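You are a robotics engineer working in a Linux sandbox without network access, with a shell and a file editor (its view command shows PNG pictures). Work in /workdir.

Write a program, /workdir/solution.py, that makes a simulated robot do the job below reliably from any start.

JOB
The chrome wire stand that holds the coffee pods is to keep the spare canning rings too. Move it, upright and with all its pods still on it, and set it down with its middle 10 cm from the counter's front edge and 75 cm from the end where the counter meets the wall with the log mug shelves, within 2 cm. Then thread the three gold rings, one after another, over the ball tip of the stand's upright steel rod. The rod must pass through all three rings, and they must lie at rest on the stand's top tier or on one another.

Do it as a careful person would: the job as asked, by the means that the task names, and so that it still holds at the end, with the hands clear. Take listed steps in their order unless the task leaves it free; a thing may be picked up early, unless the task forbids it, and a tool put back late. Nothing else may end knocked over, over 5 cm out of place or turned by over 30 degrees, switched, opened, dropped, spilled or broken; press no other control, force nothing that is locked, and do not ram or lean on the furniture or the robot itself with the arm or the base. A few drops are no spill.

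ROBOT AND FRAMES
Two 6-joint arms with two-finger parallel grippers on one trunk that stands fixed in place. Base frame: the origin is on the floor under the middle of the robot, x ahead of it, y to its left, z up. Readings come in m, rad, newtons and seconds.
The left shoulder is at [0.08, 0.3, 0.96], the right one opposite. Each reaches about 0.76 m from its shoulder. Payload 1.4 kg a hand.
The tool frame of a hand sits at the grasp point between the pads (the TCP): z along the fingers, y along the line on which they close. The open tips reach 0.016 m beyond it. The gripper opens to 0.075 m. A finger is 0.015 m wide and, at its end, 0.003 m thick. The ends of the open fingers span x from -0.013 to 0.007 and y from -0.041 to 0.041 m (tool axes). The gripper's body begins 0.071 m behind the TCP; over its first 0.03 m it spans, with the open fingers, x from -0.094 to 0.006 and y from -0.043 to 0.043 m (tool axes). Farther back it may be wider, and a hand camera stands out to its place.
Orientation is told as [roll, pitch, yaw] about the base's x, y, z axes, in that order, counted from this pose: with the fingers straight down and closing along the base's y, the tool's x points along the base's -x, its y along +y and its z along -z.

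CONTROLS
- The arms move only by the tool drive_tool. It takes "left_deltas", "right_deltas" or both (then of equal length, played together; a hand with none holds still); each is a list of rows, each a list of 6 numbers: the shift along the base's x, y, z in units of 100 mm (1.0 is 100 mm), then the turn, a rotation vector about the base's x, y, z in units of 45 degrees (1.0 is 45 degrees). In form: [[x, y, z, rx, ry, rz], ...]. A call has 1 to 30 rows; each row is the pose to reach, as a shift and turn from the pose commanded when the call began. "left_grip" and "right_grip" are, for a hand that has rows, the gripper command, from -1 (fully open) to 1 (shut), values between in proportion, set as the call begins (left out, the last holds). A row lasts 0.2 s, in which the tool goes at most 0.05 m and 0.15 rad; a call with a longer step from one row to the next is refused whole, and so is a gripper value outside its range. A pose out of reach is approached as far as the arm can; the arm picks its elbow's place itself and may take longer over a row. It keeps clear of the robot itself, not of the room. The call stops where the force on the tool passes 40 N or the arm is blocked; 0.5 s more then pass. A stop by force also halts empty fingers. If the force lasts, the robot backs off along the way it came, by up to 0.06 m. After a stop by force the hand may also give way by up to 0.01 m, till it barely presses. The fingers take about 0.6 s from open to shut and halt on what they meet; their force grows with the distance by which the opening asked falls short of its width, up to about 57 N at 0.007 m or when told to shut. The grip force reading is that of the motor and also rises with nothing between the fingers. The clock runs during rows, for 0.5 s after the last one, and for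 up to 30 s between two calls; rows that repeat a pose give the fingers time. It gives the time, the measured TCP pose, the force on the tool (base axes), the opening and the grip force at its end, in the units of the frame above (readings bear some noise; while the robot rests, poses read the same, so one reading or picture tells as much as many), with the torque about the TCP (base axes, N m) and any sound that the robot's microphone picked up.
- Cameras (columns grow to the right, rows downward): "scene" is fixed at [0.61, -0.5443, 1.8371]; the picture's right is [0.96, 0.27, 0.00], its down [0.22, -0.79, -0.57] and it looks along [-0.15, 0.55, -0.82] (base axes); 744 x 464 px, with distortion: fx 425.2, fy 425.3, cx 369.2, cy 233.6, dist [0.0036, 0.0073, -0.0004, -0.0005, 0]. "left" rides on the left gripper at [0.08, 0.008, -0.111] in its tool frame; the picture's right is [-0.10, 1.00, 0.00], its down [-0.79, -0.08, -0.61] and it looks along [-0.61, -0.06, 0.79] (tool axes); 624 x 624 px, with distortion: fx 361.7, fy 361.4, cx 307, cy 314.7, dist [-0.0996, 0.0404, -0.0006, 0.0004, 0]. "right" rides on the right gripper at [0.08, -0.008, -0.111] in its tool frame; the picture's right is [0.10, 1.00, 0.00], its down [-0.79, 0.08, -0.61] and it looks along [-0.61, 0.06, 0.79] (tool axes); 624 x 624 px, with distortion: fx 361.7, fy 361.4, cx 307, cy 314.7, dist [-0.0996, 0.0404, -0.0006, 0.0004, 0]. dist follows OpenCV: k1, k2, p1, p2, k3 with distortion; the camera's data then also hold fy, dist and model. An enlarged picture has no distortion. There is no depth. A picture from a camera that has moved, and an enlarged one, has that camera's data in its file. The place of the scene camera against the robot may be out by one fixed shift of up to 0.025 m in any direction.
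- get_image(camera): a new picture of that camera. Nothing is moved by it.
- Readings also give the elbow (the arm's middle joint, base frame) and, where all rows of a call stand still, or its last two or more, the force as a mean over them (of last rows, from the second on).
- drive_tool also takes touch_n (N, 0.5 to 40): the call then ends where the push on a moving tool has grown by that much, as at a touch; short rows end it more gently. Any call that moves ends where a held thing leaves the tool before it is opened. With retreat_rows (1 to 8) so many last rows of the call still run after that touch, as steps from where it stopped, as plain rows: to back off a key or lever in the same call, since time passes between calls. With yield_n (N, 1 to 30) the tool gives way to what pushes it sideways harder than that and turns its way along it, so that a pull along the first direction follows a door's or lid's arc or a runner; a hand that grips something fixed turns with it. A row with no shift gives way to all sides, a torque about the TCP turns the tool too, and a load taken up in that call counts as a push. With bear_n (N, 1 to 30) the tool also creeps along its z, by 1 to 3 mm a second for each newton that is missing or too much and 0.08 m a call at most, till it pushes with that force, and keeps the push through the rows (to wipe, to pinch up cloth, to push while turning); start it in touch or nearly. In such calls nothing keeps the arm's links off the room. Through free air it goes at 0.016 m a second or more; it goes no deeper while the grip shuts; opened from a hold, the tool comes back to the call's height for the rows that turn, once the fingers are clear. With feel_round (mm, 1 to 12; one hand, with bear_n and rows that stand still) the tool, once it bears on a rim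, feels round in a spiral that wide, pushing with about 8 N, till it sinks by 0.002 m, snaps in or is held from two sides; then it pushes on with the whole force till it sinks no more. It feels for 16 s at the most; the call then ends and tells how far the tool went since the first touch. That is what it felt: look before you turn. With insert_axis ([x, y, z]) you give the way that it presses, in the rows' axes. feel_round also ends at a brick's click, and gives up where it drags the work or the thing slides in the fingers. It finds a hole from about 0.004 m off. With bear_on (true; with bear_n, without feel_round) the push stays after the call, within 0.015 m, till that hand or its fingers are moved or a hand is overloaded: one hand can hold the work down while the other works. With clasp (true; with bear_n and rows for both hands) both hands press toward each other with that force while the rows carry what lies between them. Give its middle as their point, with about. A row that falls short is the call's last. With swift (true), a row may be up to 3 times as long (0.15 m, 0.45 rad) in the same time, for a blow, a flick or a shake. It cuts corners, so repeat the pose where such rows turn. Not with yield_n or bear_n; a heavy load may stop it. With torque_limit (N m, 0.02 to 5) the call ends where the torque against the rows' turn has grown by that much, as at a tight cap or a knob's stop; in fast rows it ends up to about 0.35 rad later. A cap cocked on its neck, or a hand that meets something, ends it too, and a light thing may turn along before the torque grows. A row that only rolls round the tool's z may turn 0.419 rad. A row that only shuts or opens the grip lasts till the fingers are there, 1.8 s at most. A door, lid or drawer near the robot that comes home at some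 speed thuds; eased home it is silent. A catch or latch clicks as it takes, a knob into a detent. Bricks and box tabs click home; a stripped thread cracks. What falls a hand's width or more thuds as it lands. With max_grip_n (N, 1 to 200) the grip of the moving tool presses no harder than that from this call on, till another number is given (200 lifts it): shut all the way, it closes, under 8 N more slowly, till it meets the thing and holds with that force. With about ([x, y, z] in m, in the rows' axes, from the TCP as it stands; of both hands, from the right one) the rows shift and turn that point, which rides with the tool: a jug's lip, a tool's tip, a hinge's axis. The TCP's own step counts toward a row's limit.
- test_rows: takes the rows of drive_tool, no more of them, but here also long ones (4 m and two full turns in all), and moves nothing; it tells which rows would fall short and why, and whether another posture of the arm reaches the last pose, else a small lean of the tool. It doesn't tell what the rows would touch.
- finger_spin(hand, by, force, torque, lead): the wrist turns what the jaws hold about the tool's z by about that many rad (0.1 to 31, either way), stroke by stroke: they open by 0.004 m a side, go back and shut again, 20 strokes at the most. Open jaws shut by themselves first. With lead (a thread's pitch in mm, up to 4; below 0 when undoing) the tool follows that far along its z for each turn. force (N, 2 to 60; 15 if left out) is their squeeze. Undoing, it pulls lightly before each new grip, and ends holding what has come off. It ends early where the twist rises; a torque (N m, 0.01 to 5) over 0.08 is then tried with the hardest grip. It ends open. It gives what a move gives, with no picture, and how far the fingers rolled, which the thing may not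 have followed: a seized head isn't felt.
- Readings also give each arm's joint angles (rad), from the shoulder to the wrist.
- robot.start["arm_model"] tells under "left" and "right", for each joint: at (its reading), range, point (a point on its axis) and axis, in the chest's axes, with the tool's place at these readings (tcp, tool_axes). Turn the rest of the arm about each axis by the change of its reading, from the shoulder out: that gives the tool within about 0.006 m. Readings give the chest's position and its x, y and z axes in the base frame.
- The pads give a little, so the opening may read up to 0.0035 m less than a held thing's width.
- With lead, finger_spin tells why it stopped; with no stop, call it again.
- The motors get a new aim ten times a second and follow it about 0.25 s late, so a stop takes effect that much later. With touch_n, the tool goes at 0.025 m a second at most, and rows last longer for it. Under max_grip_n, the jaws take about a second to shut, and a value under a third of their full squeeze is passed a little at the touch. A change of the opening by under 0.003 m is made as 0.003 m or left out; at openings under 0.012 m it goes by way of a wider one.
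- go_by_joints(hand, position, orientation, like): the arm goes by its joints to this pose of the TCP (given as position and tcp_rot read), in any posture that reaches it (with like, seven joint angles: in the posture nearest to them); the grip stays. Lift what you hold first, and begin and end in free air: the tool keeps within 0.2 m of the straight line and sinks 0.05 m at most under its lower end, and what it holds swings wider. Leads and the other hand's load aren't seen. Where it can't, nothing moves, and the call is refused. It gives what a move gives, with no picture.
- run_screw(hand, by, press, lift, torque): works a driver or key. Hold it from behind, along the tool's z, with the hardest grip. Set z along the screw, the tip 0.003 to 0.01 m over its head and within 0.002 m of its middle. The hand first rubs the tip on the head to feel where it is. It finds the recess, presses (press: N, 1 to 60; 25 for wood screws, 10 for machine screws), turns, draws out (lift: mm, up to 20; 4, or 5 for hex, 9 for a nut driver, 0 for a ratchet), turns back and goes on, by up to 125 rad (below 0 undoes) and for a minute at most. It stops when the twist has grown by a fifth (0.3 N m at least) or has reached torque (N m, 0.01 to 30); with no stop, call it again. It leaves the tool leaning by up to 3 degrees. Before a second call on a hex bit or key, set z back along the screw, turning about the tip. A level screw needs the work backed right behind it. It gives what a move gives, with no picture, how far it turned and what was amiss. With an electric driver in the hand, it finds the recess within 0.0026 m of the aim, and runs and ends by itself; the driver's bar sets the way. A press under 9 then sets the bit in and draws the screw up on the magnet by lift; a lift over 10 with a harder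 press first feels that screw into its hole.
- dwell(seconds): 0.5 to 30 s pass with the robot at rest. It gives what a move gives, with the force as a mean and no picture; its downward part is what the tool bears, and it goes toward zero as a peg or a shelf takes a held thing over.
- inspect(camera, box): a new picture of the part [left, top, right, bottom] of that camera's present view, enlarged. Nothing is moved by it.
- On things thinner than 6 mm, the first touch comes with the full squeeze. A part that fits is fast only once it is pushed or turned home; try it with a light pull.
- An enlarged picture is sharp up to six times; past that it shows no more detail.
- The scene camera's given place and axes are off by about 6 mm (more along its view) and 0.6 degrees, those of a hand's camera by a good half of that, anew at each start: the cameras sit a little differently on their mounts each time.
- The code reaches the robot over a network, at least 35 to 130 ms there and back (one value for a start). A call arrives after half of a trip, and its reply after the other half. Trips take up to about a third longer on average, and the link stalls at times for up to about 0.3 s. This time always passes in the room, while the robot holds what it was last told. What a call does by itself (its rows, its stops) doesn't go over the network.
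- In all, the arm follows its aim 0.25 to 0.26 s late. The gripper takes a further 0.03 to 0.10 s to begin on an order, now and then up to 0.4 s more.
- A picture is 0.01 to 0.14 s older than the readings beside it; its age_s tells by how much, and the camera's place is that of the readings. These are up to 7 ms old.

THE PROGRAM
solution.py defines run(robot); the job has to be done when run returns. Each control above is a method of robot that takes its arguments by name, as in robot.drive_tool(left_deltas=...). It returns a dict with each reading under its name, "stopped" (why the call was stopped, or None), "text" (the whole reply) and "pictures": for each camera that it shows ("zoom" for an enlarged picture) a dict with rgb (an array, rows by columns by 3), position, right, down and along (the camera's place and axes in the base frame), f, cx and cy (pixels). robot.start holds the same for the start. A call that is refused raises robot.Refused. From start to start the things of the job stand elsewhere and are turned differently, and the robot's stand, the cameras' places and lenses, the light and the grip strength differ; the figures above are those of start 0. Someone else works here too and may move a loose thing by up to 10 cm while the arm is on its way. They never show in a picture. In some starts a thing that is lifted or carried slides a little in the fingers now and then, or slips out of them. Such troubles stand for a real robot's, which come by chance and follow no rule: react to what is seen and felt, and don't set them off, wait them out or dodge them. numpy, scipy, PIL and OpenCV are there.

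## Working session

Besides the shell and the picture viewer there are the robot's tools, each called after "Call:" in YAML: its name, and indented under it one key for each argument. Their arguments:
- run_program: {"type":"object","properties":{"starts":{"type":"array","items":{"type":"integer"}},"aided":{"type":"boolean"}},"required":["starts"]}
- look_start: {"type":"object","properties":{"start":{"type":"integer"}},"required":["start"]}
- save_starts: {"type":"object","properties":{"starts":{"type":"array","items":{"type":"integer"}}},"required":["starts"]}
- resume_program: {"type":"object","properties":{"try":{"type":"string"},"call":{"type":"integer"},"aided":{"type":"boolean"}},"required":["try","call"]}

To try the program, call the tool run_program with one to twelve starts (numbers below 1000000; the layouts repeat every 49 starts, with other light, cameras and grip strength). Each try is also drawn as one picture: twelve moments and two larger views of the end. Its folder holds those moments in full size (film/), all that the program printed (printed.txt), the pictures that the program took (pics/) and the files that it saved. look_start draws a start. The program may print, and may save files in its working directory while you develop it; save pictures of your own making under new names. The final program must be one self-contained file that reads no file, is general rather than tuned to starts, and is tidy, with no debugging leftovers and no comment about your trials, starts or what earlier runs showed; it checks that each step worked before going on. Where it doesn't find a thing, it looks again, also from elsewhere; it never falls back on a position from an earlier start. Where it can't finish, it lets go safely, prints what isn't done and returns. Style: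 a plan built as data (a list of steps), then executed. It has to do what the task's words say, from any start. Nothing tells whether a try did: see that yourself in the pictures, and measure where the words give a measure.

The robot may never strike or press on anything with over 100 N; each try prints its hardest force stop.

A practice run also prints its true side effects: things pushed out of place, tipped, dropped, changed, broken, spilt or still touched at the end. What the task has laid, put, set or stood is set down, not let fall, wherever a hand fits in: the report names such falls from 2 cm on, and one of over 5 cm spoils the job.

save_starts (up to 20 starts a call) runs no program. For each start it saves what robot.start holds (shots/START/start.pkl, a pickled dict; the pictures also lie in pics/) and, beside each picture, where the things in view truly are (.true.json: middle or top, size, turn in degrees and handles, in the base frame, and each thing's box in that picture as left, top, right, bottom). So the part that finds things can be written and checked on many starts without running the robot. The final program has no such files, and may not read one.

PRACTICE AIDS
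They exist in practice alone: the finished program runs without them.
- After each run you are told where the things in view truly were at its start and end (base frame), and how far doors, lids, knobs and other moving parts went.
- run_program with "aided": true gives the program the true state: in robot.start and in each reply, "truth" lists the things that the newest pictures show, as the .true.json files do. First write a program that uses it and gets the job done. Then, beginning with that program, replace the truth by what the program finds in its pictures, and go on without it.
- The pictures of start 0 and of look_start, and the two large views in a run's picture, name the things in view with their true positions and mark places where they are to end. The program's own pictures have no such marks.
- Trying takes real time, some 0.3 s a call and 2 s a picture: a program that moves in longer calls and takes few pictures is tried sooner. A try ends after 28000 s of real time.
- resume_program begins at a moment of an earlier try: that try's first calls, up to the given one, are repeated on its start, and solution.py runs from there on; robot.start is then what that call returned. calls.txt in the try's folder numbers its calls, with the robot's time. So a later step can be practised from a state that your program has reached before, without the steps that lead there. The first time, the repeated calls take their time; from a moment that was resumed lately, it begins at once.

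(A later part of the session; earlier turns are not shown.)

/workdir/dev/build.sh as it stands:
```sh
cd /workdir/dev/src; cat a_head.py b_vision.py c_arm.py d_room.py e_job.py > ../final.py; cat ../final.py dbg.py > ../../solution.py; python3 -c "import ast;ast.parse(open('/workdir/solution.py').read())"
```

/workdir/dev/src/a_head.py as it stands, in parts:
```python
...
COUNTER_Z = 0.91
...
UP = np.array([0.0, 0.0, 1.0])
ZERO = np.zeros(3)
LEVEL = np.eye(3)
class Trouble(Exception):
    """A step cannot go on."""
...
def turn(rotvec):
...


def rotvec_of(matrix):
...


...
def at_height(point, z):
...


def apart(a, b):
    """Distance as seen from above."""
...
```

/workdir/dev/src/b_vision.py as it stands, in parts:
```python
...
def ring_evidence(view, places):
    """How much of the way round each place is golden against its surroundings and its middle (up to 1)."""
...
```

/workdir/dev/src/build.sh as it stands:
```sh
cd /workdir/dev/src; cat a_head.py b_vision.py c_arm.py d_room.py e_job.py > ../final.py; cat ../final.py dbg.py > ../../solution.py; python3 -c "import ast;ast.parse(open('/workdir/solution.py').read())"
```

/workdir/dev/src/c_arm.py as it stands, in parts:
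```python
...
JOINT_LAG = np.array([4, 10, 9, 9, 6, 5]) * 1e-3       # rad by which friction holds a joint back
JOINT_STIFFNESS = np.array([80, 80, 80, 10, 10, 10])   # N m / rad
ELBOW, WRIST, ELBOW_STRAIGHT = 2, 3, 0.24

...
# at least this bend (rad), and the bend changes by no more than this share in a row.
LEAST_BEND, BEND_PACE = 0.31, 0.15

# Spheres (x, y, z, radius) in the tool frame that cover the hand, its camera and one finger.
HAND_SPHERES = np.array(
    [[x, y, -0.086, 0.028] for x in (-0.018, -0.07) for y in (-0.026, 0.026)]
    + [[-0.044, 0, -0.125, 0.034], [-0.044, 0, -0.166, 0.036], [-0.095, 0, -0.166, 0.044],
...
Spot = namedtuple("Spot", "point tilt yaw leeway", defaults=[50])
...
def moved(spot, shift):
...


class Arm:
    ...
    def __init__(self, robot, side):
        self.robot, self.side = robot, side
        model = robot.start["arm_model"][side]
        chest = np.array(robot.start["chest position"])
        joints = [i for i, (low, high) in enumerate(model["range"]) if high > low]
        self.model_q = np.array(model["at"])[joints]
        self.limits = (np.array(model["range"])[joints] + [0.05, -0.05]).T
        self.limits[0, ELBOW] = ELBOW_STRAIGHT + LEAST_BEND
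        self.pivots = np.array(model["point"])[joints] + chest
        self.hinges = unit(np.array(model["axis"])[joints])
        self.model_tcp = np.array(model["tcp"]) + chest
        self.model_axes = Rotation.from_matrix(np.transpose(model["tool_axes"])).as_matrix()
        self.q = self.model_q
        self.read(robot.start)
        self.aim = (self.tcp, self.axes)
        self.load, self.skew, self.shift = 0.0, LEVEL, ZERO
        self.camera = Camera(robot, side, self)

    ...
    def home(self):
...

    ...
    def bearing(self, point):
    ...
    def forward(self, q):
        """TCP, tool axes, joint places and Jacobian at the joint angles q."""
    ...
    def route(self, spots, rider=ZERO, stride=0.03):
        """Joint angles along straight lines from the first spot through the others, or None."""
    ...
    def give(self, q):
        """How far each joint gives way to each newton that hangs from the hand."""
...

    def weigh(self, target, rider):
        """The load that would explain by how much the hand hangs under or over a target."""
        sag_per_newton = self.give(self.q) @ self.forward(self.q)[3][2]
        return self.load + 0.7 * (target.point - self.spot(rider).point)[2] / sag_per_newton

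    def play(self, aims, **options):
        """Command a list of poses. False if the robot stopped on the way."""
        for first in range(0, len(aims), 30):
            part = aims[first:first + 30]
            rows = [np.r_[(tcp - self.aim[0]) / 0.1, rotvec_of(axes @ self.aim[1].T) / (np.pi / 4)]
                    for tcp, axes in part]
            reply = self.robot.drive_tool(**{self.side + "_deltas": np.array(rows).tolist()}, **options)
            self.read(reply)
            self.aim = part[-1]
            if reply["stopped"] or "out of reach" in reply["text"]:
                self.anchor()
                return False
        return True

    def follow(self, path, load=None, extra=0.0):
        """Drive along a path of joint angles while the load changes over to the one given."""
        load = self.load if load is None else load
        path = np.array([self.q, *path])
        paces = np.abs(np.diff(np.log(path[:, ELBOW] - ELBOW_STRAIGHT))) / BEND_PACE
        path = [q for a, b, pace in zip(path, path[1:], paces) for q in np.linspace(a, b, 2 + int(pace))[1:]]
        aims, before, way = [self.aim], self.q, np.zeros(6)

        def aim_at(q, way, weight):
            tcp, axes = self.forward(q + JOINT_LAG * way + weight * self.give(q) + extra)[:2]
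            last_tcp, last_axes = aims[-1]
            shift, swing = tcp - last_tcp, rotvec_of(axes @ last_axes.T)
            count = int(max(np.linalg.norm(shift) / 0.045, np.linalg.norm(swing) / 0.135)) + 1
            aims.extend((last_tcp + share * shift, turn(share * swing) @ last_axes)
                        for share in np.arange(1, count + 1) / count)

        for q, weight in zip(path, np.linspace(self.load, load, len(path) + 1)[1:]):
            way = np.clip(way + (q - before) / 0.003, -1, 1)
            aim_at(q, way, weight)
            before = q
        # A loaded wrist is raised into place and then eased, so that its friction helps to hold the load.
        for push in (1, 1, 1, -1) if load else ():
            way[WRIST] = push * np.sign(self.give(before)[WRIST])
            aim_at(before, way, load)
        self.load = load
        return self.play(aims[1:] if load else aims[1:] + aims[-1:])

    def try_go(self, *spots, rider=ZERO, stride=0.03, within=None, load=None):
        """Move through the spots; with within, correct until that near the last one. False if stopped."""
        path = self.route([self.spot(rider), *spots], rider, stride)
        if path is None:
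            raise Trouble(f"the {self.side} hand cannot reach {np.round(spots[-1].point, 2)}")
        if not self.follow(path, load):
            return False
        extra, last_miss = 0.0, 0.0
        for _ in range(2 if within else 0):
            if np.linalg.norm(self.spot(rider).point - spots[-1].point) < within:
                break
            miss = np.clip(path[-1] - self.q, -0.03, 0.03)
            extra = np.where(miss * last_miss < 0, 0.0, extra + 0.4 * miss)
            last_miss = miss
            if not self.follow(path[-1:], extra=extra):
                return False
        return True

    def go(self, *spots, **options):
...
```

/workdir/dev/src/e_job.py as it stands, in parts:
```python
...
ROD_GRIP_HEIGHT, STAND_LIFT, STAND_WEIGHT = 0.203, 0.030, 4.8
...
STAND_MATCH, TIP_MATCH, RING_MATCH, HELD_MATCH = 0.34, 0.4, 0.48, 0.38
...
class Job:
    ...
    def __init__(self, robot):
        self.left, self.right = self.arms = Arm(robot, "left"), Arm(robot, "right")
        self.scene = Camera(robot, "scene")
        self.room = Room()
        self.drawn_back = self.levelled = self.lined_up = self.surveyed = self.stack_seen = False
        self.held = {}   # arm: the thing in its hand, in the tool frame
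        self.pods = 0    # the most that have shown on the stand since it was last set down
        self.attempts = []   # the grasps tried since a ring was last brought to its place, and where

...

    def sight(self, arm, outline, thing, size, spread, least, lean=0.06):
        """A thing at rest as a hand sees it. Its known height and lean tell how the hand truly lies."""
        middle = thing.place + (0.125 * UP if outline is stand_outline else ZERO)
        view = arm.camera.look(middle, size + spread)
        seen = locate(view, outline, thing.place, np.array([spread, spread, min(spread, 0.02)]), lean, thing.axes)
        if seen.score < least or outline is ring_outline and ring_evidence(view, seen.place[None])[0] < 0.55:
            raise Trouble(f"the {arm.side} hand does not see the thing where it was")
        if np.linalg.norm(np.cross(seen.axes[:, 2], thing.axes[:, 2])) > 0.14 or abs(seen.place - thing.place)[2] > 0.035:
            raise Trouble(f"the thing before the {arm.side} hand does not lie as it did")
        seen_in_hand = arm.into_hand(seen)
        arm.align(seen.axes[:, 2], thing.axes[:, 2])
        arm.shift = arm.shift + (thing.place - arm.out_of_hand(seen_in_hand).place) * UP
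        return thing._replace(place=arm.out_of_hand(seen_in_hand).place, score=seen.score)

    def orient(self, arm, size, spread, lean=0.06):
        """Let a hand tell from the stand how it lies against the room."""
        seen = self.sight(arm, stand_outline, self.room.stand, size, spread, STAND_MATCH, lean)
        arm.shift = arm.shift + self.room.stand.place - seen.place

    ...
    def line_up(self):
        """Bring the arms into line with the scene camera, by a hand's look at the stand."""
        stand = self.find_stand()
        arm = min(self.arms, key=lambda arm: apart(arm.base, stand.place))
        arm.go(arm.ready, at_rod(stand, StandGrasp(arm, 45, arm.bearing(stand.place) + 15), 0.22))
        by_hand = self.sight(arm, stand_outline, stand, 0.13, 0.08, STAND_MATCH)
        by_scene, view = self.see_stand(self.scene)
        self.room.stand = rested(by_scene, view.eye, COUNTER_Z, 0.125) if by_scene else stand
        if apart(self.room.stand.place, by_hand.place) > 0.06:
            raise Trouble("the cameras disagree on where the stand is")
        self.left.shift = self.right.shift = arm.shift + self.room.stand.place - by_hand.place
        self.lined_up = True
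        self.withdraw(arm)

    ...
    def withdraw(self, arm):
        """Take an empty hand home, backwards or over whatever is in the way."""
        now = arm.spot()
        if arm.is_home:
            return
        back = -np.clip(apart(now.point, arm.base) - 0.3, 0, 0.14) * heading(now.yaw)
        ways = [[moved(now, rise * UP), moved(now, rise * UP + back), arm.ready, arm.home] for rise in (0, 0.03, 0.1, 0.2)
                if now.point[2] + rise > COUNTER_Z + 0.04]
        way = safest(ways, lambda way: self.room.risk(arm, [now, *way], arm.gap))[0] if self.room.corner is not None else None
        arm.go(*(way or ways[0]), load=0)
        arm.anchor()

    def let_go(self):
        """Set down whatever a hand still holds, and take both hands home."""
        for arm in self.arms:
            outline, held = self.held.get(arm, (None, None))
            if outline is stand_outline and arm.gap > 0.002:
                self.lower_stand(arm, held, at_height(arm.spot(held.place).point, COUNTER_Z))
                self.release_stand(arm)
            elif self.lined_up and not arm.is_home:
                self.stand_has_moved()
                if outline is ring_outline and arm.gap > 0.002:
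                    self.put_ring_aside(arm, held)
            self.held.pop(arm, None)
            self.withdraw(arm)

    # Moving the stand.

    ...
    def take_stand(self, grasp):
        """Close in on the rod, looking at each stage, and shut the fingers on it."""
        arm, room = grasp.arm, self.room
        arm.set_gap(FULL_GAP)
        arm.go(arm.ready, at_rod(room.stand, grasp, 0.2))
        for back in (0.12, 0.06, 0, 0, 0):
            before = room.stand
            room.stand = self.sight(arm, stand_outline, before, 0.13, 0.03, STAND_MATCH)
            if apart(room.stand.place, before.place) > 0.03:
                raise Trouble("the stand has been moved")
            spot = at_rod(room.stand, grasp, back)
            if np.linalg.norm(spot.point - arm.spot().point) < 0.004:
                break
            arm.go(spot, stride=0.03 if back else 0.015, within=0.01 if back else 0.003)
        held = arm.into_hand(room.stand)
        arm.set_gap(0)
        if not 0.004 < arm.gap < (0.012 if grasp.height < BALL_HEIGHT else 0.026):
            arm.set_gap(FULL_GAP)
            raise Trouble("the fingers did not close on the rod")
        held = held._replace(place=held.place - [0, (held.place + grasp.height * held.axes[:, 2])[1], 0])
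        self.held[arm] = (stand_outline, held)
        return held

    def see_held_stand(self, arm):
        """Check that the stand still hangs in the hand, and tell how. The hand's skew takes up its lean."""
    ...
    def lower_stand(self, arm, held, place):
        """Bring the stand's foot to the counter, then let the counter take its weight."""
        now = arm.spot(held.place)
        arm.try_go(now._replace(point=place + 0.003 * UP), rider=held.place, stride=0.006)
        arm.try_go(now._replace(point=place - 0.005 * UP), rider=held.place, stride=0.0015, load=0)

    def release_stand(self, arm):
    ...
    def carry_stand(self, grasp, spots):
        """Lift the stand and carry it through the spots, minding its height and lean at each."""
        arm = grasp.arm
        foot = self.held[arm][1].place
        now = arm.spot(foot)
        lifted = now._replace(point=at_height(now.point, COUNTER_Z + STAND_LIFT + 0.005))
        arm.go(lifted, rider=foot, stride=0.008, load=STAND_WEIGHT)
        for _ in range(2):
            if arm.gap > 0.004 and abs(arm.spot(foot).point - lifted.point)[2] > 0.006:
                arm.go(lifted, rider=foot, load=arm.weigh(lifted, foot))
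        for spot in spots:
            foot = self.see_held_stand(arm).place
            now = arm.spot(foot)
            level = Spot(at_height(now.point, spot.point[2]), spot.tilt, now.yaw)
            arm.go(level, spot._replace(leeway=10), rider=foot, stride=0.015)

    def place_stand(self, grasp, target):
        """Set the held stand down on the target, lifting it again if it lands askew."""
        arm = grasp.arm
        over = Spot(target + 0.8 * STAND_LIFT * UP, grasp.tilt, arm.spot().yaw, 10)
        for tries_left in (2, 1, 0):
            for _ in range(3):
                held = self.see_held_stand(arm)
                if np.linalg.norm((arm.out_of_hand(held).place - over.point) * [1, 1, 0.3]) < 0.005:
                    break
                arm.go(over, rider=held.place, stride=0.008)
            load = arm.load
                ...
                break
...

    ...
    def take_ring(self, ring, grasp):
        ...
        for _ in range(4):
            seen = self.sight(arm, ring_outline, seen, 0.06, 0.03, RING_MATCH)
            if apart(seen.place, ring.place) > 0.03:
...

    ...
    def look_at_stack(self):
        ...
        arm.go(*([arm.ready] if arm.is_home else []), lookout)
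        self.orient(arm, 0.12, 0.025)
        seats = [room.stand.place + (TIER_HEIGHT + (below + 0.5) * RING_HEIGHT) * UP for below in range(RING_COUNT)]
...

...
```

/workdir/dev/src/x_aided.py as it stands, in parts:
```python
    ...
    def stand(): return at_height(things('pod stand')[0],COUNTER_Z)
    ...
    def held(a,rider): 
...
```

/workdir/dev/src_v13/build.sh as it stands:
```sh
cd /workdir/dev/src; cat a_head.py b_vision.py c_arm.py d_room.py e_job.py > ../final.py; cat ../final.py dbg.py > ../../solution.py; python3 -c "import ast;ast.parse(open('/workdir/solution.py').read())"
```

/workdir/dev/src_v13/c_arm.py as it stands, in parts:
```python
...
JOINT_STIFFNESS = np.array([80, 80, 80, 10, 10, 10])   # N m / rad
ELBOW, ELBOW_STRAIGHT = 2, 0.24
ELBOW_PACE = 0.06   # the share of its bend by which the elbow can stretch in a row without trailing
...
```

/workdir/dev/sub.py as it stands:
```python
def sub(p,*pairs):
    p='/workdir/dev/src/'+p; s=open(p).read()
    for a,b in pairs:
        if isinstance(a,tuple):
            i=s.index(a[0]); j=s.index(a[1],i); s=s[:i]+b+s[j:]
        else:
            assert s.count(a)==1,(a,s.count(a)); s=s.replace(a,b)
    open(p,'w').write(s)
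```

```bash
cd /workdir/dev; cp -r src src_v22; python3 - <<'E'
from sub import sub
sub('c_arm.py',
("ELBOW, WRIST, ELBOW_STRAIGHT = 2, 3, 0.24","ELBOW, ELBOW_STRAIGHT = 2, 0.24"),
("""LEAST_BEND, BEND_PACE = 0.31, 0.15
""","""LEAST_BEND, BEND_PACE = 0.31, 0.15

# A sagging hand that hardly turns is taken for a blocked one. So under a load, every move turns it by this yaw.
LEAST_SWING = 4
"""),
("""        self.aim = (self.tcp, self.axes)
        turned =""","""        self.aim, self.load = (self.tcp, self.axes), 0.0
        turned ="""),
(("        # A loaded wrist is raised","    def try_go"),"""        self.load = load
        return self.play(aims[1:] + aims[-1:])

"""),
(("        aims, before, way = [self.aim]","        self.load = load\n"),"""        aims, before, way = [self.aim], self.q, np.zeros(6)
        for q, weight in zip(path, np.linspace(self.load, load, len(path) + 1)[1:]):
            way, before = np.clip(way + (q - before) / 0.003, -1, 1), q
            tcp, axes = self.forward(q + JOINT_LAG * way + weight * self.give(q) + extra)[:2]
            last_tcp, last_axes = aims[-1]
            shift, swing = tcp - last_tcp, rotvec_of(axes @ last_axes.T)
            count = int(max(np.linalg.norm(shift) / 0.045, np.linalg.norm(swing) / 0.135)) + 1
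            aims += [(last_tcp + share * shift, turn(share * swing) @ last_axes)
                     for share in np.arange(1, count + 1) / count]
"""),
("""    def follow(self, path, load=None, extra=0.0):""","""    def follow(self, path, load, extra=0.0):"""),
("""        load = self.load if load is None else load
        path = np.array""","""        path = np.array"""),
("""        path = self.route([self.spot(rider), *spots], rider, stride)
        if path is None:
            raise Trouble(f"the {self.side} hand cannot reach {np.round(spots[-1].point, 2)}")
""","""        now, (*way, end) = self.spot(rider), spots
        load = self.load if load is None else load
        if load and abs(end.yaw - now.yaw) < LEAST_SWING:
            end = end._replace(yaw=now.yaw + np.copysign(LEAST_SWING, self.bearing(end.point) - now.yaw))
        path = self.route([now, *way, end], rider, stride)
        if path is None:
            raise Trouble(f"the {self.side} hand cannot reach {np.round(end.point, 2)}")
"""),
("np.linalg.norm(self.spot(rider).point - spots[-1].point) < within","np.linalg.norm(self.spot(rider).point - end.point) < within"),
("self.follow(path[-1:], extra=extra)","self.follow(path[-1:], load, extra)"),
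)
sub('e_job.py',
("""        self.held = {}   # arm""","""        self.usual_shift = ZERO   # between the arms' readings and the scene camera
        self.held = {}   # arm"""),
("""    def sight(self, arm, outline, thing, size, spread, least, lean=0.06):""","""    def sight(self, arm, outline, thing, size, spread, lean):"""),
("""        middle = thing.place + (0.125 * UP if outline is stand_outline else ZERO)
""","""        is_ring = outline is ring_outline
        middle = thing.place if is_ring else thing.place + 0.125 * UP
"""),
("np.array([spread, spread, min(spread, 0.02)]), lean, thing.axes)","np.array([spread, spread, min(0.7 * spread, 0.03)]), lean, thing.axes)"),
("""        if seen.score < least or outline is ring_outline and ring_evidence(view, seen.place[None])[0] < 0.55:
""","""        if seen.score < (RING_MATCH if is_ring else STAND_MATCH) or is_ring and ring_evidence(view, seen.place[None])[0] < 0.55:
"""),
("> 0.14 or abs(seen.place - thing.place)[2] > 0.035:","> 0.15 or abs(seen.place - thing.place)[2] > 0.045:"),
("def orient(self, arm, size, spread, lean=0.06):","def orient(self, arm, size, spread, lean):"),
("size, spread, STAND_MATCH, lean)","size, spread, lean)"),
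("stand, 0.13, 0.08, STAND_MATCH)","stand, 0.13, 0.08, 0.1)"),
("        self.left.shift = self.right.shift = arm.shift +","        self.left.shift = self.right.shift = self.usual_shift = arm.shift +"),
("""for rise in (0, 0.03, 0.1, 0.2)
                if now.point[2] + rise > COUNTER_Z + 0.04]""","""for rise in rises]"""),
("""        ways = [[moved(now, rise * UP), moved(now""","""        rises = (0, 0.03, 0.1, 0.2) if arm.gap > 0.06 else (0.035, 0.1, 0.2)   # half-open fingers may be astride a ring
        ways = [[moved(now, rise * UP), moved(now"""),
('''"""Set down whatever a hand still holds, and take both hands home."""''','''"""Set down whatever a hand still holds, take both hands home, and forget how they seemed to lie."""'''),
("""            self.held.pop(arm, None)
            self.withdraw(arm)
""","""            self.held.pop(arm, None)
            self.withdraw(arm)
            arm.skew, arm.shift = LEVEL, self.usual_shift
"""),
("""        for back in (0.12, 0.06, 0, 0, 0):
            before = room.stand
            room.stand = self.sight(arm, stand_outline, before, 0.13, 0.03, STAND_MATCH)
            if apart(room.stand.place, before.place) > 0.03:
""","""        for back in (0.12, 0.06, 0, 0, 0):
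            before, spread = room.stand, 0.04 if back > 0.05 else 0.025
            room.stand = self.sight(arm, stand_outline, before, 0.13, spread, 3 * spread)
            if apart(room.stand.place, before.place) > spread:
"""),
("""        now = arm.spot(held.place)
        arm.try_go(now._replace(point=place + 0.003 * UP), rider=held.place, stride=0.006)
        arm.try_go(now._replace(point=place - 0.005 * UP), rider=held.place, stride=0.0015, load=0)
""","""        for height, stride, load in ((0.003, 0.006, arm.load), (-0.005, 0.0015, 0)):
            spot = arm.spot(held.place)._replace(point=place + height * UP)
            arm.try_go(spot, rider=held.place, stride=stride, load=load)
"""),
(("        foot = self.held[arm][1].place\n        now = arm.spot(foot)\n        lifted","    def place_stand"),"""        foot = self.held[arm][1].place
        now = arm.spot(foot)
        aim = now._replace(point=at_height(now.point, COUNTER_Z + STAND_LIFT))
        arm.go(aim, rider=foot, stride=0.008, load=STAND_WEIGHT)
        for _ in range(2):
            if arm.gap > 0.004 and arm.spot(foot).point[2] < COUNTER_Z + STAND_LIFT / 2:
                arm.go(aim, rider=foot, load=arm.weigh(aim, foot))
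        for spot in spots:
            foot = self.see_held_stand(arm).place
            now = arm.spot(foot)
            if apart(now.point, spot.point) > 0.02:
                level = Spot(at_height(now.point, spot.point[2]), spot.tilt, now.yaw)
                arm.go(level, spot._replace(leeway=10), rider=foot, stride=0.015)

"""),
("self.sight(arm, ring_outline, seen, 0.06, 0.03, RING_MATCH)","self.sight(arm, ring_outline, seen, 0.06, 0.03, 0.06)"),
("self.orient(arm, 0.12, 0.025)","self.orient(arm, 0.12, 0.035, 0.1)"),
)
E
sh build.sh; grep -n "WRIST" src/*.py; cat t18.py | head -30; cd ..; python3 dev/tab.py 0
```

```text
from pl import *
rng=np.random.default_rng(0)
for s in range(36):
    err=rng.uniform(-1,1,3)*[.008,.008,0]
    job,off=make(s,err); room=job.room; t=time.time(); out=[]
    for a in job.arms: a.skew=FINGERS_DOWN.T@turn([0,np.radians(3),0])@FINGERS_DOWN; a.shift=np.array([-.005,0,-.012])
    for k in range(3):
        g=job.plan_stand()
        if g is None: out.append('NONE'); break
        held=in_hand_at(at_rod(room.stand,g,0),room.stand)
        way,r=next(w for w in (job.way_with_stand(g,held,tg) for tg in job.stand_targets()) if w[0])
        tg=at_height(way[-1].point,.91); out.append(f"{g.arm.side[0]}{g.tilt} r{r:.1f} {((tg-room.goal)[:2]*1000).round().astype(int)}"); room.stand=upright(tg)
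        if apart(tg,room.goal)<.005: break
    t1=time.time()-t
    for k in range(3):
        rings=sorted(room.rings,key=lambda r:apart(r.place,room.stand.place)); ok=None
        for r in rings:
            g,risk=job.plan_threading(r)
            if risk<1.2: ok=r; out.append(f'| {r.place[1]:.2f} s{g.side} r{risk:.1f}'); break
        if ok is None: ok=rings[0]; out.append(f'| {ok.place[1]:.2f} SHIFT')
        room.rings=[r for r in room.rings if r is not ok]
    print(s,off[:2],*out,f'{t1:.0f}s {time.time()-t:.0f}s',flush=True)
0 (0.0, 0.0, 0.0) [([0.65, 0.38, 1.035], 0.0)] [[0.494, 0.154], [0.575, -0.071], [0.563, -0.345]] cam [0.61, -0.54, 1.84] [0.4, 0.3, 0.89]
1 (0.0, 0.05, 0.0) [([0.653, 0.334, 1.035], 94.0)] [[0.502, 0.201], [0.562, 0.034], [0.61, -0.302]] cam [1.04, -0.5, 1.57] [0.4, 0.3, 0.89]
2 (0.0, 0.0, 0.0) [([0.638, 0.305, 1.035], 94.0)] [[0.531, 0.133], [0.601, 0.017], [0.587, -0.454]] cam [0.47, -0.8, 1.7] [0.4, 0.3, 0.89]
3 (0.05, 0.05, 0.0) [([0.69, 0.477, 1.035], 83.0)] [[0.614, 0.258], [0.646, 0.029], [0.693, -0.302]] cam [0.41, -0.56, 1.8] [0.4, 0.3, 0.89]
4 (0.0, 0.0, 0.0) [([0.657, 0.41, 1.035], 92.0)] [[0.555, 0.123], [0.547, -0.049], [0.628, -0.381]] cam [0.49, -0.58, 1.87] [0.4, 0.3, 0.89]
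5 (0.0, 0.0, 0.0) [([0.598, 0.379, 1.035], -84.0)] [[0.57, 0.077], [0.523, -0.052], [0.643, -0.426]] cam [0.91, -0.67, 2.19] [0.4, 0.3, 0.89]
6 (0.05, 0.05, 0.0) [([0.646, 0.345, 1.035], -2.0)] [[0.591, 0.205], [0.57, 0.078], [0.686, -0.349]] cam [0.97, -0.61, 1.63] [0.4, 0.3, 0.89]
7 (0.0, 0.05, 0.0) [([0.65, 0.43, 1.035], 0.0)] [[0.578, 0.125], [0.512, -0.014], [0.666, -0.306]] cam [0.34, -0.51, 1.83] [0.4, 0.3, 0.89]
8 (0.0, 0.0, 0.0) [([0.653, 0.326, 1.035], 8.0)] [[0.488, 0.113], [0.566, -0.05], [0.568, -0.355]] cam [1.01, -0.32, 1.81] [0.4, 0.3, 0.89]
9 (0.05, 0.0, 0.0) [([0.651, 0.379, 1.035], -96.0)] [[0.544, 0.115], [0.623, -0.021], [0.551, -0.362]] cam [0.13, -0.65, 1.64] [0.4, 0.3, 0.89]
10 (0.0, 0.0, 0.0) [([0.547, 0.443, 1.035], -93.0)] [[0.493, 0.16], [0.482, -0.051], [0.664, -0.344]] cam [0.17, -0.57, 1.79] [0.4, 0.3, 0.89]
11 (0.0, 0.0, 0.0) [([0.64, 0.357, 1.035], -4.0)] [[0.49, 0.115], [0.524, -0.026], [0.528, -0.416]] cam [0.56, -0.79, 2.15] [0.4, 0.3, 0.89]
12 (0.0, 0.0, 0.0) [([0.615, 0.417, 1.035], 176.0)] [[0.525, 0.128], [0.493, 0.01], [0.531, -0.438]] cam [0.86, -0.72, 1.66] [0.4, 0.3, 0.88]
13 (0.0, 0.0, 0.0) [([0.65, 0.38, 1.035], 0.0)] [[0.5, 0.111], [0.528, -0.069], [0.628, -0.342]] cam [0.34, -0.48, 1.89] [0.4, 0.3, 0.89]
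14 (0.0, 0.0, 0.0) [([0.656, 0.294, 1.035], -95.0)] [[0.501, 0.196], [0.57, 0.07], [0.578, -0.361]] cam [0.04, -0.54, 1.71] [0.4, 0.3, 0.89]
15 (0.0, 0.0, 0.0) [([0.711, 0.415, 1.035], 92.0)] [[0.508, 0.084], [0.53, -0.035], [0.532, -0.438]] cam [0.14, -0.7, 1.72] [0.39, 0.3, 0.89]
16 (0.05, 0.05, 0.0) [([0.645, 0.46, 1.035], -8.0)] [[0.613, 0.258], [0.59, 0.056], [0.6, -0.329]] cam [0.22, -0.36, 1.91] [0.4, 0.3, 0.89]
17 (0.0, 0.05, 0.0) [([0.631, 0.417, 1.035], 91.0)] [[0.589, 0.165], [0.518, -0.001], [0.537, -0.401]] cam [0.28, -0.7, 1.73] [0.4, 0.3, 0.89]
18 (0.0, 0.05, 0.0) [([0.581, 0.379, 1.035], -91.0)] [[0.511, 0.118], [0.534, -0.004], [0.544, -0.327]] cam [0.53, -0.8, 2.07] [0.31, 0.3, 0.89]
19 (0.0, 0.1, 0.0) [([0.631, 0.427, 1.035], -92.0)] [[0.511, 0.227], [0.573, 0.11], [0.538, -0.275]] cam [0.91, -0.34, 1.86] [0.25, 0.49, 0.89]
20 (0.0, 0.05, 0.0) [([0.606, 0.442, 1.035], -177.0)] [[0.589, 0.251], [0.554, 0.034], [0.536, -0.313]] cam [0.69, -0.65, 1.66] [0.4, 0.3, 0.89]
21 (0.0, 0.05, 0.0) [([0.568, 0.415, 1.035], 174.0)] [[0.543, 0.163], [0.535, 0.034], [0.562, -0.373]] cam [0.14, -0.58, 1.76] [0.4, 0.3, 0.89]
22 (0.05, 0.05, 0.0) [([0.682, 0.411, 1.035], -2.0)] [[0.582, 0.122], [0.613, 0.011], [0.536, -0.417]] cam [-0.01, -0.53, 1.72] [0.4, 0.3, 0.89]
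23 (0.0, 0.0, 0.0) [([0.657, 0.326, 1.035], 2.0)] [[0.53, 0.089], [0.512, -0.074], [0.567, -0.48]] cam [0.06, -0.59, 1.78] [0.4, 0.3, 0.89]
24 (0.0, 0.0, 0.0) [([0.557, 0.285, 1.035], 87.0)] [[0.513, 0.074], [0.503, -0.034], [0.633, -0.352]] cam [0.08, -0.7, 2.1] [0.3, 0.3, 0.89]
25 (0.0, 0.0, 0.0) [([0.584, 0.267, 1.035], -172.0)] [[0.495, 0.077], [0.546, -0.028], [0.548, -0.429]] cam [0.76, -0.67, 1.73] [0.31, 0.3, 0.88]
26 (0.0, 0.1, 0.0) [([0.605, 0.45, 1.035], -4.0)] [[0.587, 0.209], [0.493, 0.094], [0.563, -0.289]] cam [0.39, -0.57, 1.8] [0.25, 0.49, 0.88]
27 (0.05, 0.0, 0.0) [([0.641, 0.4, 1.035], -1.0)] [[0.578, 0.189], [0.598, -0.008], [0.629, -0.334]] cam [0.16, -0.54, 1.74] [0.4, 0.3, 0.89]
28 (0.0, 0.0, 0.0) [([0.582, 0.379, 1.035], 88.0)] [[0.507, 0.132], [0.564, -0.023], [0.602, -0.352]] cam [-0.05, -0.75, 2.0] [0.31, 0.3, 0.88]
29 (0.0, 0.0, 0.0) [([0.626, 0.36, 1.035], 83.0)] [[0.539, 0.109], [0.578, -0.029], [0.612, -0.408]] cam [0.98, -0.63, 1.65] [0.4, 0.3, 0.89]
30 (0.0, 0.0, 0.0) [([0.659, 0.398, 1.035], -178.0)] [[0.582, 0.186], [0.607, 0.006], [0.652, -0.376]] cam [0.12, -0.56, 1.76] [0.39, 0.3, 0.89]
31 (0.0, 0.0, 0.0) [([0.65, 0.38, 1.035], 0.0)] [[0.545, 0.076], [0.581, -0.048], [0.496, -0.334]] cam [0.07, -1.2, 2.16] [0.4, 0.3, 0.89]
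32 (0.0, 0.0, 0.0) [([0.604, 0.342, 1.035], -85.0)] [[0.542, 0.117], [0.501, -0.064], [0.661, -0.358]] cam [0.19, -0.63, 1.71] [0.31, 0.3, 0.89]
33 (0.05, 0.0, 0.0) [([0.656, 0.319, 1.035], -180.0)] [[0.594, 0.1], [0.601, -0.018], [0.699, -0.402]] cam [0.07, -0.62, 1.65] [0.4, 0.3, 0.89]
34 (0.0, 0.0, 0.0) [([0.635, 0.339, 1.035], 89.0)] [[0.585, 0.113], [0.492, -0.024], [0.6, -0.482]] cam [0.52, -0.65, 1.89] [0.4, 0.3, 0.89]
35 (0.05, 0.0, 0.0) [([0.663, 0.378, 1.035], 96.0)] [[0.62, 0.092], [0.595, -0.021], [0.567, -0.453]] cam [0.23, -0.63, 1.82] [0.4, 0.3, 0.88]
```

```bash
cd /workdir/dev; python3 - <<'E'
from sub import sub
sub('c_arm.py',
(("    def weigh(self","    def play"),'''    def weigh(self, height, rider):
        """The load that would explain by how much a point that rides with the hand misses a height."""
        sag_per_newton = self.give(self.q) @ self.forward(self.q)[3][2]
        return self.load + 0.7 * (height - self.spot(rider).point[2]) / sag_per_newton

'''))
sub('e_job.py',
(("        foot = self.held[arm][1].place\n        now = arm.spot(foot)\n        aim","    def place_stand"),"""        foot, height = self.held[arm][1].place, COUNTER_Z + STAND_LIFT
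        now = arm.spot(foot)
        lifted = now._replace(point=at_height(now.point, height))
        arm.go(lifted, rider=foot, stride=0.008, load=STAND_WEIGHT)
        for _ in range(2):
            if arm.gap > 0.004 and arm.spot(foot).point[2] < height - STAND_LIFT / 2:
                arm.go(lifted, rider=foot, load=arm.weigh(height, foot))
        for spot in spots:
            if apart(arm.spot(foot).point, spot.point) > 0.02:
                load = arm.weigh(height, foot)
                foot = self.see_held_stand(arm).place
                now = arm.spot(foot)
                level = Spot(at_height(now.point, height), spot.tilt, now.yaw)
                arm.go(level, spot._replace(leeway=10), rider=foot, stride=0.015, load=load)

"""))
E
sh build.sh
```

```text
(no output)
```

Call:
run_program:
  starts: [35,33,28,31]
  aided: true

```text
start 35: the program ran to its end; ended at 282 s after 230 calls; force stops 0; side effects: none; picture: runs/026_start35/film.png
truly, at the start (base frame, m): pod stand middle [0.663, 0.378, 1.035], turned 96.0 degrees; canning ring middle [0.62, 0.092, 0.917], turned -45.0 degrees; canning ring middle [0.595, -0.021, 0.917], turned 172.0 degrees; canning ring middle [0.567, -0.453, 0.917], turned -113.0 degrees; coffee pod middle [0.635, 0.343, 0.94], turned 96.0 degrees; coffee pod middle [0.628, 0.406, 0.94], turned 96.0 degrees; coffee pod middle [0.698, 0.35, 0.94], turned 96.0 degrees; coffee pod middle [0.691, 0.413, 0.94], turned 96.0 degrees; coffee cabinet right drawer middle [0.717, -0.274, 0.742], slid to 0.0 (shut 0.0, open 0.384); coffee cabinet left drawer middle [0.717, 0.242, 0.742], slid to 0.0 (shut 0.0, open 0.384)
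truly, at the end (base frame, m): pod stand middle [0.546, -0.172, 1.035], turned 39.0 degrees; canning ring middle [0.62, 0.092, 0.917], turned -45.0 degrees; canning ring middle [0.595, -0.021, 0.917], turned 172.0 degrees; canning ring middle [0.567, -0.453, 0.917], turned -113.0 degrees; coffee pod middle [0.483, -0.17, 0.94], turned 39.0 degrees; coffee pod middle [0.532, -0.219, 0.94], turned 41.0 degrees; coffee pod middle [0.538, -0.132, 0.94], turned 34.0 degrees; coffee pod middle [0.58, -0.179, 0.94], turned 39.0 degrees; back door lever middle [0.348, 0.631, 0.98], turned to -0.0 degrees (shut 0.0, open 45.0); red door curtain middle [0.055, 0.472, 1.195], turned to 0.0 degrees (shut 0.0, open 80.0); back door middle [0.035, 0.631, 0.861], turned to 0.0 degrees (shut 0.0, open 100.0)
truly, parts that move: coffee cabinet right drawer slides from 0 (shut) to 384 (open) mm: 0 at the start, 0 to 0 on the way, 0 at the end; coffee cabinet left drawer slides from 0 (shut) to 384 (open) mm: 0 at the start, 0 to 0 on the way, 0 at the end; red door curtain turns from 0 (shut) to 80 (open) degrees: 0 at the start, 0 to 0 on the way, 0 at the end; back door turns from 0 (shut) to 100 (open) degrees: 0 at the start, 0 to 0 on the way, 0 at the end; back door lever turns from 0 (shut) to 45 (open) degrees: -0 at the start, -0 to -0 on the way, -0 at the end; coffee maker lid turns from 0 (shut) to 75 (open) degrees: 54.9 at the start, 54.9 to 54.9 on the way, 54.9 at the end; pendant light switch turns from -25 (shut) to 25 (open) degrees: 25 at the start, 25 to 25 on the way, 25 at the end; ceiling light switch turns from -25 (shut) to 25 (open) degrees: -25 at the start, -25 to -25 on the way, -25 at the end
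set the stand down at its new place: the left arm was stopped on its way
set the stand down at its new place: the right arm was stopped on its way
set the stand down at its new place: the right arm was stopped on its way
set the stand down at its new place: the right arm was stopped on its way
set the stand down at its new place: the right arm was stopped on its way
set the stand down at its new place: the right arm was stopped on its way
set the stand down at its new place: the right arm was stopped on its way
Not done: set the stand down at its new place; look at the rod from close by; thread ring 1; thread ring 2; thread ring 3; see all the pods on the stand

start 33: the program ran to its end; ended at 367 s after 278 calls; force stops 0; side effects: none; picture: runs/026_start33/film.png
truly, at the start (base frame, m): pod stand middle [0.656, 0.319, 1.035], turned -180.0 degrees; canning ring middle [0.594, 0.1, 0.917], turned -151.0 degrees; canning ring middle [0.601, -0.018, 0.917], turned -48.0 degrees; canning ring middle [0.699, -0.402, 0.917], turned 166.0 degrees; coffee pod middle [0.625, 0.287, 0.94], turned -180.0 degrees; coffee pod middle [0.624, 0.35, 0.94], turned -180.0 degrees; coffee pod middle [0.688, 0.288, 0.94], turned -180.0 degrees; coffee pod middle [0.687, 0.351, 0.94], turned -180.0 degrees; coffee cabinet right drawer middle [0.717, -0.274, 0.742], slid to 0.0 (shut 0.0, open 0.384); coffee cabinet left drawer middle [0.717, 0.242, 0.742], slid to 0.0 (shut 0.0, open 0.384)
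truly, at the end (base frame, m): pod stand middle [0.595, -0.2, 1.035], turned 88.0 degrees; canning ring middle [0.594, -0.204, 1.116], turned 172.0 degrees; canning ring middle [0.598, -0.201, 1.086], turned -71.0 degrees; canning ring middle [0.596, -0.202, 1.101], turned -173.0 degrees; coffee pod middle [0.554, -0.23, 0.94], turned 88.0 degrees; coffee pod middle [0.554, -0.166, 0.94], turned 87.0 degrees; coffee pod middle [0.618, -0.232, 0.94], turned 87.0 degrees; red door curtain middle [0.055, 0.472, 1.195], turned to 0.0 degrees (shut 0.0, open 80.0); coffee pod middle [0.619, -0.168, 0.94], turned 88.0 degrees; back door middle [0.035, 0.631, 0.861], turned to 0.0 degrees (shut 0.0, open 100.0)
truly, parts that move: coffee cabinet right drawer slides from 0 (shut) to 384 (open) mm: 0 at the start, 0 to 0 on the way, 0 at the end; coffee cabinet left drawer slides from 0 (shut) to 384 (open) mm: 0 at the start, 0 to 0 on the way, 0 at the end; red door curtain turns from 0 (shut) to 80 (open) degrees: 0 at the start, 0 to 0 on the way, 0 at the end; back door turns from 0 (shut) to 100 (open) degrees: 0 at the start, 0 to 0 on the way, 0 at the end; coffee maker lid turns from 0 (shut) to 75 (open) degrees: 54.9 at the start, 54.9 to 54.9 on the way, 54.9 at the end; pendant light switch turns from -25 (shut) to 25 (open) degrees: 25 at the start, 25 to 25 on the way, 25 at the end; ceiling light switch turns from -25 (shut) to 25 (open) degrees: -25 at the start, -25 to -25 on the way, -25 at the end; pod coffee maker large cup button slides from 0 (shut) to 3 (open) mm: -0 at the start, -0 to -0 on the way, -0 at the end
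set the stand down at its new place: the right arm was stopped on its way
set the stand down at its new place: the right arm was stopped on its way
set the stand down at its new place: the right arm was stopped on its way
Done: the stand is at its new place with the three rings on its rod.

start 28: the program ran to its end; ended at 222 s after 185 calls; force stops 0; side effects: none; picture: runs/026_start28/film.png
truly, at the start (base frame, m): pod stand middle [0.582, 0.379, 1.035], turned 88.0 degrees; canning ring middle [0.507, 0.132, 0.917], turned 127.0 degrees; canning ring middle [0.564, -0.023, 0.917], turned 170.0 degrees; canning ring middle [0.602, -0.352, 0.917], turned -19.0 degrees; coffee pod middle [0.549, 0.348, 0.94], turned 88.0 degrees; coffee pod middle [0.551, 0.412, 0.94], turned 88.0 degrees; coffee cabinet right drawer middle [0.667, -0.274, 0.742], slid to 0.0 (shut 0.0, open 0.384); coffee pod middle [0.613, 0.346, 0.94], turned 88.0 degrees; coffee pod middle [0.615, 0.41, 0.94], turned 88.0 degrees; coffee cabinet left drawer middle [0.667, 0.242, 0.742], slid to 0.0 (shut 0.0, open 0.384)
truly, at the end (base frame, m): pod stand middle [0.544, -0.198, 1.035], turned 24.0 degrees; canning ring middle [0.552, -0.197, 1.116], turned 97.0 degrees; canning ring middle [0.546, -0.198, 1.086], turned 158.0 degrees; canning ring middle [0.549, -0.196, 1.101], turned 5.0 degrees; coffee pod middle [0.502, -0.182, 0.94], turned 24.0 degrees; coffee pod middle [0.53, -0.243, 0.94], turned 25.0 degrees; coffee pod middle [0.56, -0.156, 0.94], turned 24.0 degrees; coffee pod middle [0.586, -0.213, 0.94], turned 25.0 degrees; red door curtain middle [0.005, 0.472, 1.195], turned to 0.0 degrees (shut 0.0, open 80.0); back door middle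 [-0.015, 0.631, 0.861], turned to 0.0 degrees (shut 0.0, open 100.0)
truly, parts that move: coffee cabinet right drawer slides from 0 (shut) to 384 (open) mm: 0 at the start, 0 to 0 on the way, 0 at the end; coffee cabinet left drawer slides from 0 (shut) to 384 (open) mm: 0 at the start, 0 to 0 on the way, 0 at the end; red door curtain turns from 0 (shut) to 80 (open) degrees: 0 at the start, 0 to 0 on the way, 0 at the end; back door turns from 0 (shut) to 100 (open) degrees: 0 at the start, 0 to 0 on the way, 0 at the end; ceiling light switch turns from -25 (shut) to 25 (open) degrees: -25 at the start, -25 to -25 on the way, -25 at the end; coffee maker lid turns from 0 (shut) to 75 (open) degrees: 54.9 at the start, 54.9 to 54.9 on the way, 54.9 at the end; pendant light switch turns from -25 (shut) to 25 (open) degrees: 25 at the start, 25 to 25 on the way, 25 at the end; pod coffee maker small cup button slides from 0 (shut) to 3 (open) mm: -0 at the start, -0 to -0 on the way, -0 at the end
thread ring 1: the right hand does not see the thing where it was
Done: the stand is at its new place with the three rings on its rod.

start 31: the program ran to its end; ended at 407 s after 349 calls; force stops 0; side effects: none; picture: runs/026_start31/film.png
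truly, at the start (base frame, m): pod stand middle [0.65, 0.38, 1.035], turned 0.0 degrees; canning ring middle [0.545, 0.076, 0.917], turned -80.0 degrees; canning ring middle [0.581, -0.048, 0.917], turned 97.0 degrees; canning ring middle [0.496, -0.334, 0.917], turned -115.0 degrees; coffee pod middle [0.619, 0.348, 0.94], turned 0.0 degrees; coffee pod middle [0.618, 0.411, 0.94], turned 0.0 degrees; coffee pod middle [0.682, 0.349, 0.94], turned 0.0 degrees; coffee pod middle [0.681, 0.412, 0.94], turned 0.0 degrees; coffee cabinet left drawer middle [0.667, 0.242, 0.742], slid to 0.0 (shut 0.0, open 0.384); coffee cabinet right drawer middle [0.667, -0.274, 0.742], slid to 0.0 (shut 0.0, open 0.384); creamer canister middle [0.715, 0.03, 1.035], turned -25.0 degrees
truly, at the end (base frame, m): pod stand middle [0.54, -0.199, 1.035], turned -101.0 degrees; canning ring middle [0.543, -0.2, 1.116], turned -100.0 degrees; canning ring middle [0.545, -0.199, 1.101], turned 87.0 degrees; canning ring middle [0.541, -0.201, 1.086], turned -101.0 degrees; coffee pod middle [0.495, -0.22, 0.94], turned -104.0 degrees; coffee pod middle [0.508, -0.155, 0.94], turned -103.0 degrees; coffee pod middle [0.559, -0.231, 0.94], turned -99.0 degrees; coffee pod middle [0.566, -0.17, 0.94], turned -100.0 degrees; red door curtain middle [0.005, 0.472, 1.195], turned to 0.0 degrees (shut 0.0, open 80.0); back door middle [-0.015, 0.631, 0.861], turned to 0.0 degrees (shut 0.0, open 100.0)
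truly, parts that move: coffee cabinet left drawer slides from 0 (shut) to 384 (open) mm: 0 at the start, 0 to 0 on the way, 0 at the end; coffee cabinet right drawer slides from 0 (shut) to 384 (open) mm: 0 at the start, 0 to 0 on the way, 0 at the end; red door curtain turns from 0 (shut) to 80 (open) degrees: 0 at the start, 0 to 0 on the way, 0 at the end; back door turns from 0 (shut) to 100 (open) degrees: 0 at the start, 0 to 0 on the way, 0 at the end; back door lever turns from 0 (shut) to 45 (open) degrees: -0 at the start, -0 to -0 on the way, -0 at the end; coffee maker lid turns from 0 (shut) to 75 (open) degrees: 54.9 at the start, 54.9 to 54.9 on the way, 54.9 at the end; pendant light switch turns from -25 (shut) to 25 (open) degrees: 25 at the start, 25 to 25 on the way, 25 at the end; ceiling light switch turns from -25 (shut) to 25 (open) degrees: -25 at the start, -25 to -25 on the way, -25 at the end
set the stand down at its new place: the left arm was stopped on its way
set the stand down at its new place: the right arm was stopped on its way
set the stand down at its new place: the right arm was stopped on its way
set the stand down at its new place: the right arm was stopped on its way
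set the stand down at its new place: the right arm was stopped on its way
set the stand down at its new place: the right arm was stopped on its way
Done: the stand is at its new place with the three rings on its rod.
```

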